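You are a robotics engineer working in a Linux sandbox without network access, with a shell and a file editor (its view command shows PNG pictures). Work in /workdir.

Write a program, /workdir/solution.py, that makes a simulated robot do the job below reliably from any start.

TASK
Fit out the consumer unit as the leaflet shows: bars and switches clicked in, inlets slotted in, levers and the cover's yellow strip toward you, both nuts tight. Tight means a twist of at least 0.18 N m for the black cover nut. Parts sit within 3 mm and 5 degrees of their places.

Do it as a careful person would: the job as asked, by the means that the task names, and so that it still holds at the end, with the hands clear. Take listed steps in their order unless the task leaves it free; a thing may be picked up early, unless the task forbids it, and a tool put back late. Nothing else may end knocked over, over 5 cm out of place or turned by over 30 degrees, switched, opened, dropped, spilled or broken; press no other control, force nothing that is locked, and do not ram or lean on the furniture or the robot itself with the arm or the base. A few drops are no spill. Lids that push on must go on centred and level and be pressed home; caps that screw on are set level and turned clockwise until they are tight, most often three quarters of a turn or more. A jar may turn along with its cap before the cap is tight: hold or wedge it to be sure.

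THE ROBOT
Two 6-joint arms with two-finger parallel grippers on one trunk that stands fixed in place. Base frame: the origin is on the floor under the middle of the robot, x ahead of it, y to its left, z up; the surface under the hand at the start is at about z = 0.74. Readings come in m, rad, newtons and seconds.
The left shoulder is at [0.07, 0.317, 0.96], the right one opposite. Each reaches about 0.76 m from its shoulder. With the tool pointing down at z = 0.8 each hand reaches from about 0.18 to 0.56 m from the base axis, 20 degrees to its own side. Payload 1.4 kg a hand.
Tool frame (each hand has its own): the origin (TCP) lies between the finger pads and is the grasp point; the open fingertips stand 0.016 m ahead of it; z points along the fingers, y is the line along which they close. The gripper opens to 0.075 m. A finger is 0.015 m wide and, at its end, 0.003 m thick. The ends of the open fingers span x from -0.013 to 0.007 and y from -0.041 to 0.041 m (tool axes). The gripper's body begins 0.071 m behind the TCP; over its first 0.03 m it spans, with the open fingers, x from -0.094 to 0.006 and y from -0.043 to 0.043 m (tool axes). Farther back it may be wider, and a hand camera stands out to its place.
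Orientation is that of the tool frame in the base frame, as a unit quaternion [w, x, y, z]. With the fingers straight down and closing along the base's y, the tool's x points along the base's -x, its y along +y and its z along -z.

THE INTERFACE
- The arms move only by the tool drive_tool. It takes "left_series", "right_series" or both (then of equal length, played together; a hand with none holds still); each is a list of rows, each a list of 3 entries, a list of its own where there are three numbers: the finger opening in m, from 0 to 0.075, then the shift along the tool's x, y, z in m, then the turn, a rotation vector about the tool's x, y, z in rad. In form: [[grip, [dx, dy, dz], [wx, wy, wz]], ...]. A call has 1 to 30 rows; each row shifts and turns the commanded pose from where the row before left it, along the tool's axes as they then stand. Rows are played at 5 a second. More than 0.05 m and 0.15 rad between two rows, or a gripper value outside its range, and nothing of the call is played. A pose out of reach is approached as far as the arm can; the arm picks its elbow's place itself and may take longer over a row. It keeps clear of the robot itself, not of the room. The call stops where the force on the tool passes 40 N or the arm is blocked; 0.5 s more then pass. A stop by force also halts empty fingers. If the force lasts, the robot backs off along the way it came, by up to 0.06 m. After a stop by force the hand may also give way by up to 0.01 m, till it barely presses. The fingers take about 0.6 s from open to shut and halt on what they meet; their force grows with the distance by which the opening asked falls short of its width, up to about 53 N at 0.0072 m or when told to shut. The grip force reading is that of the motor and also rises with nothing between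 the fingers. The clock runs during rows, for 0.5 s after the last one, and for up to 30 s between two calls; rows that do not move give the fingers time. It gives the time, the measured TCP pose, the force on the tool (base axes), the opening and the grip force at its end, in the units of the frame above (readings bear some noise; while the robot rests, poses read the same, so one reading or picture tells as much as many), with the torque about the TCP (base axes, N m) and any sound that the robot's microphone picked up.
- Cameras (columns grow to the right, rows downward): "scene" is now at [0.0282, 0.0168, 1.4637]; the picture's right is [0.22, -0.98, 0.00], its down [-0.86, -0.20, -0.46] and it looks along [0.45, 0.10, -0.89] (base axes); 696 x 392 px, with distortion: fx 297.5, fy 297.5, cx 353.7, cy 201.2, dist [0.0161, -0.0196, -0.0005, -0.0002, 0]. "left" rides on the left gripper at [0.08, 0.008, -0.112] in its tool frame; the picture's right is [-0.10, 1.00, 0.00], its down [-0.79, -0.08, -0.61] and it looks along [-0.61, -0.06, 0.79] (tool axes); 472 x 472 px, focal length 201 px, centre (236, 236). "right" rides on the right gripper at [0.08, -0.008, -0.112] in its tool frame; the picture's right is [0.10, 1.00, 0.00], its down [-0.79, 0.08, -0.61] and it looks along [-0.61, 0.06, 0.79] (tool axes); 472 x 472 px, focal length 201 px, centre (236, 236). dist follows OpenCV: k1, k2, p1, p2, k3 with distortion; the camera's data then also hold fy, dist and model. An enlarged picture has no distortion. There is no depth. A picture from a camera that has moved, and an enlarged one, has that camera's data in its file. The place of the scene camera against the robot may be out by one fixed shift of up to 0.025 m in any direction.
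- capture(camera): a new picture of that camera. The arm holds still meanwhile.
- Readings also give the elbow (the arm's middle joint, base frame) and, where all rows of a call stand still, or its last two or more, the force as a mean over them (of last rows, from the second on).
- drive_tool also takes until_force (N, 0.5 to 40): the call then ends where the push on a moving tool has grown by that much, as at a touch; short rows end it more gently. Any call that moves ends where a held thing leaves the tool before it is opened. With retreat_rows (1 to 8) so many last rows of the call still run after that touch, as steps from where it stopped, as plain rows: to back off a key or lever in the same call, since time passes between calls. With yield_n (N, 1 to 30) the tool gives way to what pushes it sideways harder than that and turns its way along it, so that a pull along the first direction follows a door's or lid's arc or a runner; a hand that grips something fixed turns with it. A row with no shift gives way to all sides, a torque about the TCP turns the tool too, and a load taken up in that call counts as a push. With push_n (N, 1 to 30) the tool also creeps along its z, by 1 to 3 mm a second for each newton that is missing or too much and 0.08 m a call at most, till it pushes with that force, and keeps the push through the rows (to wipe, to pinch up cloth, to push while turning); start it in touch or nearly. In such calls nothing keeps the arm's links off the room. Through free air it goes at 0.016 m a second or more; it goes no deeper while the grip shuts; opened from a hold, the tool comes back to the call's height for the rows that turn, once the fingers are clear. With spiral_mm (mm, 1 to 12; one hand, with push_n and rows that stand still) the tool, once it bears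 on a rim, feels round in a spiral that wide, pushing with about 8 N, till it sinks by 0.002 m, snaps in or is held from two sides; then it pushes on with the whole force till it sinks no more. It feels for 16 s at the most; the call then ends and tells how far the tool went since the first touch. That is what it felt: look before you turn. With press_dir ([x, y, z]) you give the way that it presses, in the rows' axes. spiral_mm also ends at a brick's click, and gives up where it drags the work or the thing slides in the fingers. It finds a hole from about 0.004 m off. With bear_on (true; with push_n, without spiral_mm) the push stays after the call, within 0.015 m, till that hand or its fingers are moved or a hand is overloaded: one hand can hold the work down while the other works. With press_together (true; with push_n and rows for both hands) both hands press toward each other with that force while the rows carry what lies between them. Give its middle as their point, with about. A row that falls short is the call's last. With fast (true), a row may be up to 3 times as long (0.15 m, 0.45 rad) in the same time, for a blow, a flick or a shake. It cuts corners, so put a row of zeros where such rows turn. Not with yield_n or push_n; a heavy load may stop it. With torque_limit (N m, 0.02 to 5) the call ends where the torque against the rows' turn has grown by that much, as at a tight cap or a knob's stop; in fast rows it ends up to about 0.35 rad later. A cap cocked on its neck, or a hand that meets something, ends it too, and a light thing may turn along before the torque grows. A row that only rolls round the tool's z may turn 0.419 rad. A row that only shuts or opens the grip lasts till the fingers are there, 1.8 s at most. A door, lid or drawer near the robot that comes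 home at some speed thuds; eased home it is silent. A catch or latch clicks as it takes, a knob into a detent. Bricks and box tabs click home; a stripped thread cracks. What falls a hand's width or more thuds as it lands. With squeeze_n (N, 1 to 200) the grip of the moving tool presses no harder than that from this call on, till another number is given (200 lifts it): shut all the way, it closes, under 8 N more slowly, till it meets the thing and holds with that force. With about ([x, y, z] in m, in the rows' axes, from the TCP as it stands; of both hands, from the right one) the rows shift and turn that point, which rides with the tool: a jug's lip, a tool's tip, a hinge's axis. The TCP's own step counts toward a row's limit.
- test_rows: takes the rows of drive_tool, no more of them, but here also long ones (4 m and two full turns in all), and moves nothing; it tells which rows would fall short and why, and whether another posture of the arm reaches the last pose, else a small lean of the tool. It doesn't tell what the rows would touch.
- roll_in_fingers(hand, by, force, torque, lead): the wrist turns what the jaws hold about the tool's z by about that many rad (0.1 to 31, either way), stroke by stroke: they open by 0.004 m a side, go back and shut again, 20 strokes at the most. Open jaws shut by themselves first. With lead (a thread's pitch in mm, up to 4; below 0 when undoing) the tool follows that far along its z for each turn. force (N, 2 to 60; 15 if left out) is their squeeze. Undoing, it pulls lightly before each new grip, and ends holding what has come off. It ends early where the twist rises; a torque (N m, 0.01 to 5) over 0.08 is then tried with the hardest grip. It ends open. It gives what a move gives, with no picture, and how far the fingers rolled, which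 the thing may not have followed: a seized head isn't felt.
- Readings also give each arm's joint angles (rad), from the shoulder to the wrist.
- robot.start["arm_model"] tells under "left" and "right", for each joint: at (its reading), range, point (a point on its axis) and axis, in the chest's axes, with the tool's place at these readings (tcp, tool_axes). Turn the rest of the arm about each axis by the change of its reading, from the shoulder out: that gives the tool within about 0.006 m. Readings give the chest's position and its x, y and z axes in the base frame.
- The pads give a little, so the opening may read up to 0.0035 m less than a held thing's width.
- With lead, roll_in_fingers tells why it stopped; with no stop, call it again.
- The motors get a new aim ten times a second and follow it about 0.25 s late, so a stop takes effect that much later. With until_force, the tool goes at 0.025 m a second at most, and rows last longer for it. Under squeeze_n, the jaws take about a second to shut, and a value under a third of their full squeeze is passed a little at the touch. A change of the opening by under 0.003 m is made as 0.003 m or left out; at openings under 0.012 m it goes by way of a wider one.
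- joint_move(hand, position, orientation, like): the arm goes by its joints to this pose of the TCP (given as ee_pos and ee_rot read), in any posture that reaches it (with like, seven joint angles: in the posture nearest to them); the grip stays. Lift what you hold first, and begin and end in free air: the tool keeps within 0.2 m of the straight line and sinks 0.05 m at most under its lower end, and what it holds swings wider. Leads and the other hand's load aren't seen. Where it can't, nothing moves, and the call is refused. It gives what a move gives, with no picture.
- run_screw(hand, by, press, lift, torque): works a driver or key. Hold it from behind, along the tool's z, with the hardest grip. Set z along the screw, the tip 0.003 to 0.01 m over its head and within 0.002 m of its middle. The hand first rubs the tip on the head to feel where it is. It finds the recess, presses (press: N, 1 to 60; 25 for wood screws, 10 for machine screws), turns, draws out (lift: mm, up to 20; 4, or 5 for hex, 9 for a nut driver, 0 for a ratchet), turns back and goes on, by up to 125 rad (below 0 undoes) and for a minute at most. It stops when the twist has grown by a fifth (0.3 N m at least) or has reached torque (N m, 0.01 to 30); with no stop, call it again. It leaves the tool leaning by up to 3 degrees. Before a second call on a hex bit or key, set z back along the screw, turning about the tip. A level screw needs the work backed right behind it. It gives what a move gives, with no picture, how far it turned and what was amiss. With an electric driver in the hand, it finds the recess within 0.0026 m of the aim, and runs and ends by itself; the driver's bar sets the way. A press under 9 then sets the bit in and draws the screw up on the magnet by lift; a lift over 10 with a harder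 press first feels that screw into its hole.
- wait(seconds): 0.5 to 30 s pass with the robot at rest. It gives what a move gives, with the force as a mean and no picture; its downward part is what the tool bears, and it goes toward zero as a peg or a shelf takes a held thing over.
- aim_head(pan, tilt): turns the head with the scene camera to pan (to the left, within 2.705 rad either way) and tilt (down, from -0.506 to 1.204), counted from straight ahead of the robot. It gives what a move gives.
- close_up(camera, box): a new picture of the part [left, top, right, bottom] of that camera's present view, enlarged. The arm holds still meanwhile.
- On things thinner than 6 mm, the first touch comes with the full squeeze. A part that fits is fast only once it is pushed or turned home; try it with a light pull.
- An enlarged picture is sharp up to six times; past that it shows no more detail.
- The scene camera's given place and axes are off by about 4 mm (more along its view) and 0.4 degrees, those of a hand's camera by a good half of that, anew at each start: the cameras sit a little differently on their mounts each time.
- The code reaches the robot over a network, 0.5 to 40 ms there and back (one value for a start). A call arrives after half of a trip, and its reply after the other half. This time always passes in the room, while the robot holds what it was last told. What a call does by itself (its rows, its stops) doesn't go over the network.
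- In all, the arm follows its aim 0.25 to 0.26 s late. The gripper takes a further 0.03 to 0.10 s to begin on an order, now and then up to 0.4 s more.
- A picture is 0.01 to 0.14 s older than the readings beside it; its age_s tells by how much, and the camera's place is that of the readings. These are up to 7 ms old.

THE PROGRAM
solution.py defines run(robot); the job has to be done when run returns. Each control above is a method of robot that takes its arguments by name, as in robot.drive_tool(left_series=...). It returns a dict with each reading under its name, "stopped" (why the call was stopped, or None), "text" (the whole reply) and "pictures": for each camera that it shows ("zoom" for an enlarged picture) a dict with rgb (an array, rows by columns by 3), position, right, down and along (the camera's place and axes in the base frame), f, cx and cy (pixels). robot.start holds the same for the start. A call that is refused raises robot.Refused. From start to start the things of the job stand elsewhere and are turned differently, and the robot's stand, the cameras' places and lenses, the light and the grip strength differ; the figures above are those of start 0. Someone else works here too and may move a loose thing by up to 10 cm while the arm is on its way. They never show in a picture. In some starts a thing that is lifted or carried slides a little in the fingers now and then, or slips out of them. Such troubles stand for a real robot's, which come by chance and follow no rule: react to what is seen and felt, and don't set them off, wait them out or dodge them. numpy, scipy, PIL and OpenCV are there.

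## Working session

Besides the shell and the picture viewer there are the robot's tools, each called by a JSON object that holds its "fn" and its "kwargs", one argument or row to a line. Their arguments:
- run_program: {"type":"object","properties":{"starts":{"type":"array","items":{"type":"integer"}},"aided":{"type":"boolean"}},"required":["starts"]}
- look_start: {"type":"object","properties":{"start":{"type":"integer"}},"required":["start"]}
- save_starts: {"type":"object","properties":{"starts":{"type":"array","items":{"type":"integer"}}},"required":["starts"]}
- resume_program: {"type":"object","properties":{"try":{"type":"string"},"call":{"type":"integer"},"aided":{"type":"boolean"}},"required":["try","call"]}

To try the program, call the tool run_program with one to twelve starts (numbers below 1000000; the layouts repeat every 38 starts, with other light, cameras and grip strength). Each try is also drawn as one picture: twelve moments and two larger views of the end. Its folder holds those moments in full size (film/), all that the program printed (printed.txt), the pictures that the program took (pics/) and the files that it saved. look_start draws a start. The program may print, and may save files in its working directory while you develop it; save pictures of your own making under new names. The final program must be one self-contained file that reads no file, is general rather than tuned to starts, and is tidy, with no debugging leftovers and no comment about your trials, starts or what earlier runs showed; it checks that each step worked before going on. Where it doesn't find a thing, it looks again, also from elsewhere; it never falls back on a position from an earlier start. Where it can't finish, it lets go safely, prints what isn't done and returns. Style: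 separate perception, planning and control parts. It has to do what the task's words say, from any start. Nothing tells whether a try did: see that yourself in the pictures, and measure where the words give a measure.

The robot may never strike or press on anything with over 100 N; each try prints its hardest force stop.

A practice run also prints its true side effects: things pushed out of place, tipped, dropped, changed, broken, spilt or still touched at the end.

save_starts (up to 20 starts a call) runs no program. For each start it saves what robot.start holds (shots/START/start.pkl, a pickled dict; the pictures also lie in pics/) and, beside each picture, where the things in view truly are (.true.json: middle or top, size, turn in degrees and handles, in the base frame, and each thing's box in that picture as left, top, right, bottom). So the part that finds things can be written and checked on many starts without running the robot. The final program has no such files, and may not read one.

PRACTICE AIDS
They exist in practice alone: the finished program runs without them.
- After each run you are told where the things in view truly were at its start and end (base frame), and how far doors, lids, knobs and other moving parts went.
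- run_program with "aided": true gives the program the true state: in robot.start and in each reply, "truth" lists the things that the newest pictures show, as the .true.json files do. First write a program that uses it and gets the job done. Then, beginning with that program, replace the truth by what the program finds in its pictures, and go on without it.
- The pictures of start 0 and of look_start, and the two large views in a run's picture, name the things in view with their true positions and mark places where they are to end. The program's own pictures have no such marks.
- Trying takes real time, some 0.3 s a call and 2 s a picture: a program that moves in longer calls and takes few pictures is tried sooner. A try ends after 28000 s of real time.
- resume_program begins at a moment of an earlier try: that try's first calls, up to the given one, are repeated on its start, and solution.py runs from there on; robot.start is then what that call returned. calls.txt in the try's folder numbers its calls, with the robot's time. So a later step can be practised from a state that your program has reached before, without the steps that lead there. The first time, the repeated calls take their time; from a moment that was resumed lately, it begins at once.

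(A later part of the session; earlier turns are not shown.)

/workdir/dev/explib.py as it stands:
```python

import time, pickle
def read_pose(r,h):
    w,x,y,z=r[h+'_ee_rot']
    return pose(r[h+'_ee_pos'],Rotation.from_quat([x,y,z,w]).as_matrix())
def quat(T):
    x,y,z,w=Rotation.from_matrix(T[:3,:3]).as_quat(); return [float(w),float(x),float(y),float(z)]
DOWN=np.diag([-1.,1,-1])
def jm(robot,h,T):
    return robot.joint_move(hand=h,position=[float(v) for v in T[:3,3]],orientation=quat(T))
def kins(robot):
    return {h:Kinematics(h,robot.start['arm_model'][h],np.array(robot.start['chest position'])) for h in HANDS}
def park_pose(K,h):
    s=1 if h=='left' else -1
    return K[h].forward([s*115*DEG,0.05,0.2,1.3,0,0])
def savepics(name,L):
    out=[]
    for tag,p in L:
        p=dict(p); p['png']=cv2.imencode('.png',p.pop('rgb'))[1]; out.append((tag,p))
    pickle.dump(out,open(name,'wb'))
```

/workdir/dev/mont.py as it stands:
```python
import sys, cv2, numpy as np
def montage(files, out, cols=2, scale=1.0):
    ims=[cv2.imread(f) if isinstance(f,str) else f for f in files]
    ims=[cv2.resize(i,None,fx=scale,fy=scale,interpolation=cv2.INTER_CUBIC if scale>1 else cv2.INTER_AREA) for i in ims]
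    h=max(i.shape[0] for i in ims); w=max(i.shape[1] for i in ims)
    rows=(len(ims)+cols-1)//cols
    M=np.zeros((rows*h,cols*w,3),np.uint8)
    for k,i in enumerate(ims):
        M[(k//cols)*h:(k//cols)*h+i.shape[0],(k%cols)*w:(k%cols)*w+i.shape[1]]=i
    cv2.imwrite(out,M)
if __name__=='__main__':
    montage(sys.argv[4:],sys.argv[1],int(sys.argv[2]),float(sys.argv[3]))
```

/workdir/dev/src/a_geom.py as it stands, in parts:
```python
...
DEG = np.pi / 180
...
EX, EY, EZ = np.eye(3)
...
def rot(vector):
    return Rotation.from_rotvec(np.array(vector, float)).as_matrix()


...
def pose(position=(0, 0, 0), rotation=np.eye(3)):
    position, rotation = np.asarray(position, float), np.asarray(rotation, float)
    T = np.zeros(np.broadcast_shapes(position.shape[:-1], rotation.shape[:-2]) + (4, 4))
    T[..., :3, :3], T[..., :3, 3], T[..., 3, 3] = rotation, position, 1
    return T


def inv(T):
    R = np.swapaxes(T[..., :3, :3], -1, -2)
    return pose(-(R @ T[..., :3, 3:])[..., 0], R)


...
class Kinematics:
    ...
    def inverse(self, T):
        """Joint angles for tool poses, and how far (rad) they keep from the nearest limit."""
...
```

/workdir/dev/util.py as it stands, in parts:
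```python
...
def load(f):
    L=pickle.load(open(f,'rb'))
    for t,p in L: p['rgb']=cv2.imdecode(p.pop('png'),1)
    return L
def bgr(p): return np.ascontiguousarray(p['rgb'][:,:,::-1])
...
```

View /tmp/a.png

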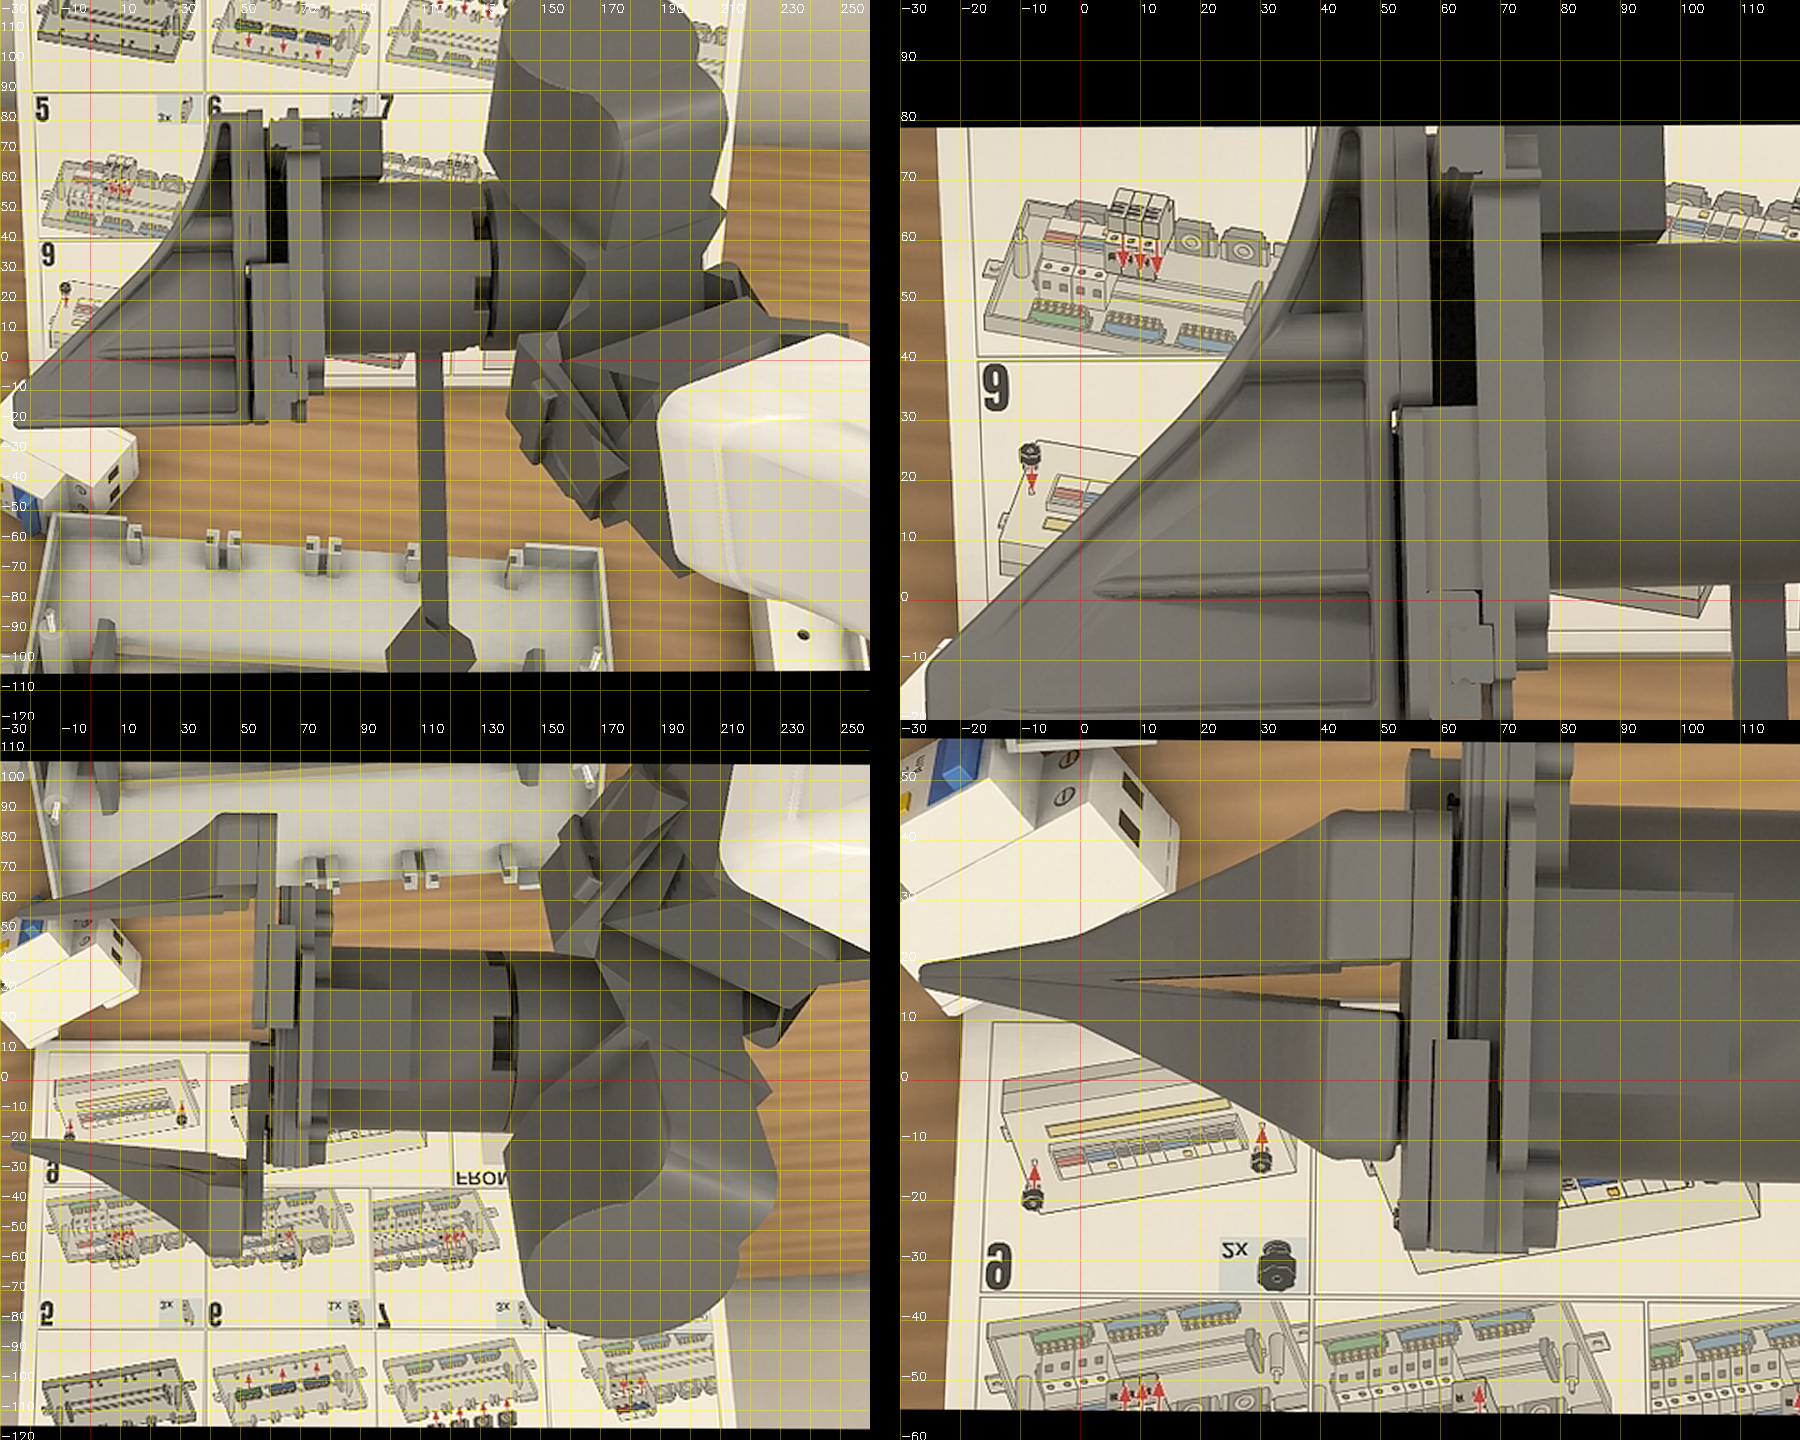

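```bash
cd /workdir
cat > dev/exp3.py <<'EOF'

def cam_in_tool(robot,h):
    p=robot.start['pictures'][h]
    return inv(read_pose(robot.start,h))@pose(p['position'],np.array([p['right'],p['down'],p['along']]).T)
def hzoom(robot,h,p,P,half):
    R=np.array([p['right'],p['down'],p['along']])
    c=(np.array(P)-p['position'])@R.T; u,v=c[:2]/c[2]*p['f']+[p['cx'],p['cy']]
    w=max(40,half*p['f']/c[2]); u=np.clip(u,w,472-w); v=np.clip(v,w,472-w)
    return robot.close_up(camera=h,box=[int(u-w),int(v-w),int(u+w),int(v+w)])['pictures']['zoom']
def run(robot):
    K=kins(robot); L=[]
    jm(robot,'right',park_pose(K,'right'))
    h='left'
    def view(name,P,yaw,half,tiles=False,z=0.86,back=0.02,tilt=0):
        R=rot(EZ*yaw*DEG)@DOWN@rot(-EY*tilt*DEG)
        T=pose(np.array([P[0],P[1],z])+back*(rot(EZ*yaw*DEG)@-EX),R)
        q,m=K[h].inverse(T)
        if m<0.01: print('skip',name,yaw); return
        r=jm(robot,h,T); r=robot.wait(seconds=0.5)
        p=robot.capture(camera=h)['pictures'][h]; tag=(name,yaw,h,r[h+'_joint angles'])
        L.append((tag+('full',),p))
        if tiles:
            for b in [(0,0),(157,0),(314,0),(0,130),(157,130),(314,130)]:
                L.append((tag+('zoom',),robot.close_up(camera=h,box=[b[0],b[1],b[0]+157,b[1]+157])['pictures']['zoom']))
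        else: L.append((tag+('zoom',),hzoom(robot,h,p,P,half)))
    for name,P,half,yaws in [('narrow',(0.495,0.404,0.776),0.075,(-80,-20,40,100)),('wide',(0.537,0.286,0.758),0.08,(-90,15,100)),('bar',(0.451,0.605,0.746),0.05,(-70,-10,50,110)),('nut',(0.44,0.455,0.753),0.04,(-40,20,80)),('inlet',(0.258,0.074,0.758),0.045,(-127,-80,-37,10))]:
        for y in yaws: view(name,P,y,half,z=0.86 if name in('narrow','wide','nut','bar') else 0.83,back=0.0)
    B=np.array([0.44,0.13,0.75]); u=np.array([-0.22,0.975,0]); v=np.array([0.975,0.22,0])
    for o,y in [(0*u,13),(0.08*v+0.07*u,13),(-0.05*v+0.07*u,13),(0.1*u,-77),(0.05*u+0.06*v,-77),(0.05*u-0.06*v,-77),(0.1*u,90)]:
        view('base',B+o,y,0,True,back=0)
    jm(robot,'left',pose([0.3,0.4,1.0],DOWN)); jm(robot,'left',park_pose(K,'left')); h='right'
    jm(robot,'right',pose([0.3,-0.3,1.0],DOWN))
    for o,y in [(-0.07*u+0.03*v,13),(-0.1*u,103)]: view('base',B+o,y,0,True,back=0)
    for P,y in [((0.45,-0.25),-14),((0.497,-0.259),76),((0.497,-0.259),-100),((0.38,-0.23),30)]: view('cover',P,y,0,True,z=0.88,back=0)
    savepics('close.pkl',L)
    jm(robot,'right',pose([0.3,-0.3,1.0],DOWN));jm(robot,'right',park_pose(K,'right')); robot.aim_head(pan=2.6,tilt=0)
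EOF
cat dev/src/a_geom.py dev/explib.py dev/exp3.py > solution.py
```

```text
(no output)
```

{"fn": "run_program", "kwargs": {
  "starts": [38]
}}

```text
start 38: the program ran to its end; ended at 77 s after 166 calls; force stops 0; side effects: none; picture: runs/007_start38/film.png
truly, at the start (base frame, m): cable inlet middle [0.425, 0.303, 0.758], turned 15.0 degrees; cable inlet middle [0.506, -0.029, 0.758], turned -53.0 degrees; cable inlet middle [0.258, 0.074, 0.758], turned -127.0 degrees; cable inlet middle [0.305, 0.14, 0.758], turned -113.0 degrees; white front cover middle [0.497, -0.259, 0.763], turned 166.0 degrees; red main switch middle [0.189, 0.457, 0.758], turned 89.0 degrees; blue earth leakage switch middle [0.651, 0.478, 0.758], turned 16.0 degrees; narrow circuit breaker middle [0.495, 0.404, 0.776], turned -50.0 degrees; narrow circuit breaker middle [0.344, 0.549, 0.776], turned -86.0 degrees; narrow circuit breaker middle [0.303, 0.475, 0.776], turned -78.0 degrees; blue earth leakage switch middle [0.537, 0.286, 0.758], turned -164.0 degrees; narrow circuit breaker middle [0.334, 0.437, 0.776], turned -79.0 degrees; narrow circuit breaker middle [0.35, 0.391, 0.776], turned -83.0 degrees; narrow circuit breaker middle [0.279, 0.309, 0.776], turned -94.0 degrees; green earth bar middle [0.189, 0.551, 0.746], turned -145.0 degrees; blue neutral bar middle [0.451, 0.605, 0.746], turned -13.0 degrees
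truly, at the end (base frame, m): cable inlet middle [0.425, 0.303, 0.758], turned 15.0 degrees; cable inlet middle [0.258, 0.074, 0.758], turned -127.0 degrees; cable inlet middle [0.305, 0.14, 0.758], turned -113.0 degrees; red main switch middle [0.189, 0.457, 0.758], turned 89.0 degrees; narrow circuit breaker middle [0.495, 0.404, 0.776], turned -50.0 degrees; blue earth leakage switch middle [0.537, 0.286, 0.758], turned -164.0 degrees; narrow circuit breaker middle [0.334, 0.437, 0.776], turned -79.0 degrees; narrow circuit breaker middle [0.35, 0.391, 0.776], turned -83.0 degrees; narrow circuit breaker middle [0.279, 0.309, 0.776], turned -94.0 degrees; blue neutral bar middle [0.23, 0.198, 0.746], turned 47.0 degrees; black cover nut middle [0.45, 0.458, 0.753], turned 30.0 degrees; black cover nut middle [0.49, 0.522, 0.753], turned -149.0 degrees
skip wide 15
skip bar -10
skip bar 50
skip base 13
skip base 103
```

```bash
cd /workdir; cp runs/007_start38/close.pkl data/close_38.pkl; ls -la data; cd dev; python3 -c "
from util import *
L=load('../data/close_38.pkl')
print([(i,t[0],t[1]) for i,(t,p) in enumerate(L) if t[-1]=='full'])
montage([bgr(p) for t,p in L if t[-1]=='zoom' and t[0] not in('base','cover')]+[bgr(L[30][1])],'/tmp/a.png',4,1)"
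```

```text
total 48324
drwxr-xr-x 2 agent agent     4096 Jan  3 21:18 .
drwxr-xr-x 8 agent agent     4096 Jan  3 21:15 ..
-rw-r--r-- 1 agent agent 32422085 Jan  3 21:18 close_38.pkl
-rw-r--r-- 1 agent agent  3455855 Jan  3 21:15 grip1.pkl
-rw-r--r-- 1 agent agent  4083528 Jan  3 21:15 scene_0.pkl
-rw-r--r-- 1 agent agent  4501286 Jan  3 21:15 scene_1.pkl
-rw-r--r-- 1 agent agent  5008670 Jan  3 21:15 scene_2.pkl
[(0, 'narrow', -80), (2, 'narrow', -20), (4, 'narrow', 40), (6, 'narrow', 100), (8, 'wide', -90), (10, 'wide', 100), (12, 'bar', -70), (14, 'bar', 110), (16, 'nut', -40), (18, 'nut', 20), (20, 'nut', 80), (22, 'inlet', -127), (24, 'inlet', -80), (26, 'inlet', -37), (28, 'inlet', 10), (30, 'base', 13), (37, 'base', 13), (44, 'base', 13), (51, 'base', -77), (58, 'base', -77), (65, 'base', -77), (72, 'base', 90), (79, 'cover', -14), (86, 'cover', 76), (93, 'cover', -100), (100, 'cover', 30)]
```

View /tmp/a.png

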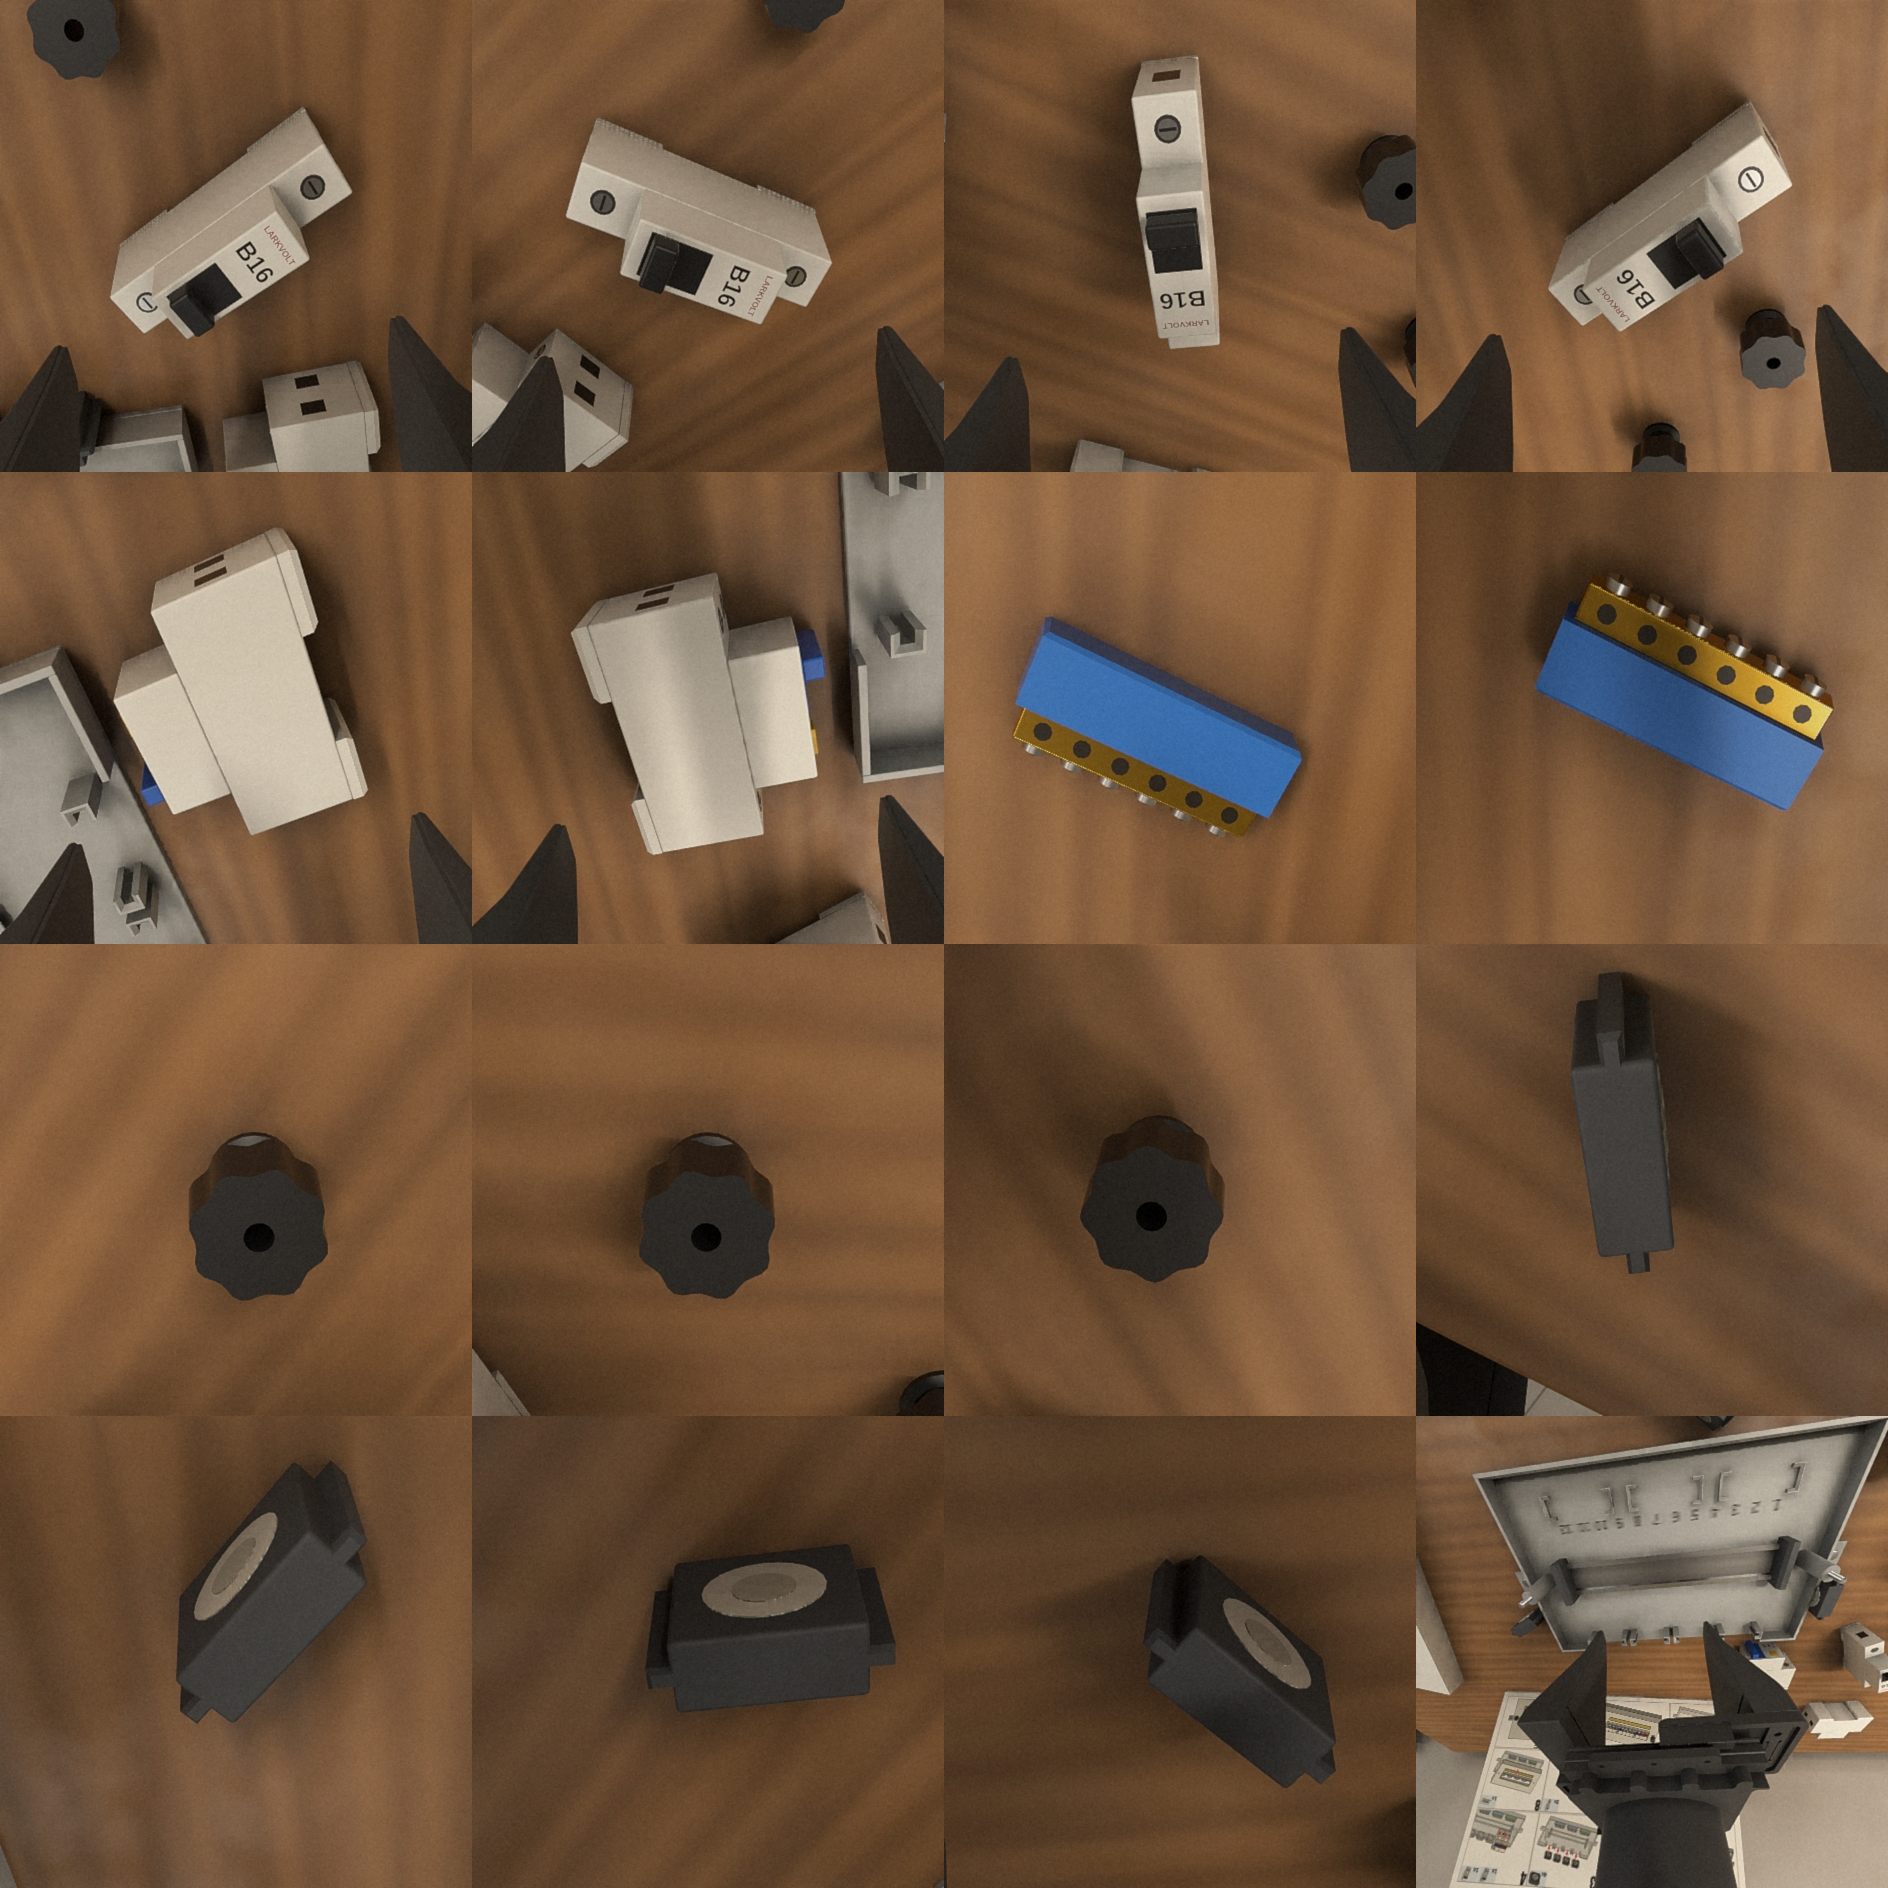

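```bash
cd /workdir/dev; python3 -c "
from util import *
L=load('../data/close_38.pkl')
def mos(i):
    M=np.zeros((862,1416,3),np.uint8)
    for k in range(6):
        x=(k%3)*472;y=(k//3)*390; M[y:y+472,x:x+472]=bgr(L[i+1+k][1])
    return M
montage([mos(44)[:760],mos(58)],'/tmp/a.png',1,1.1)"
```

```text
(no output)
```

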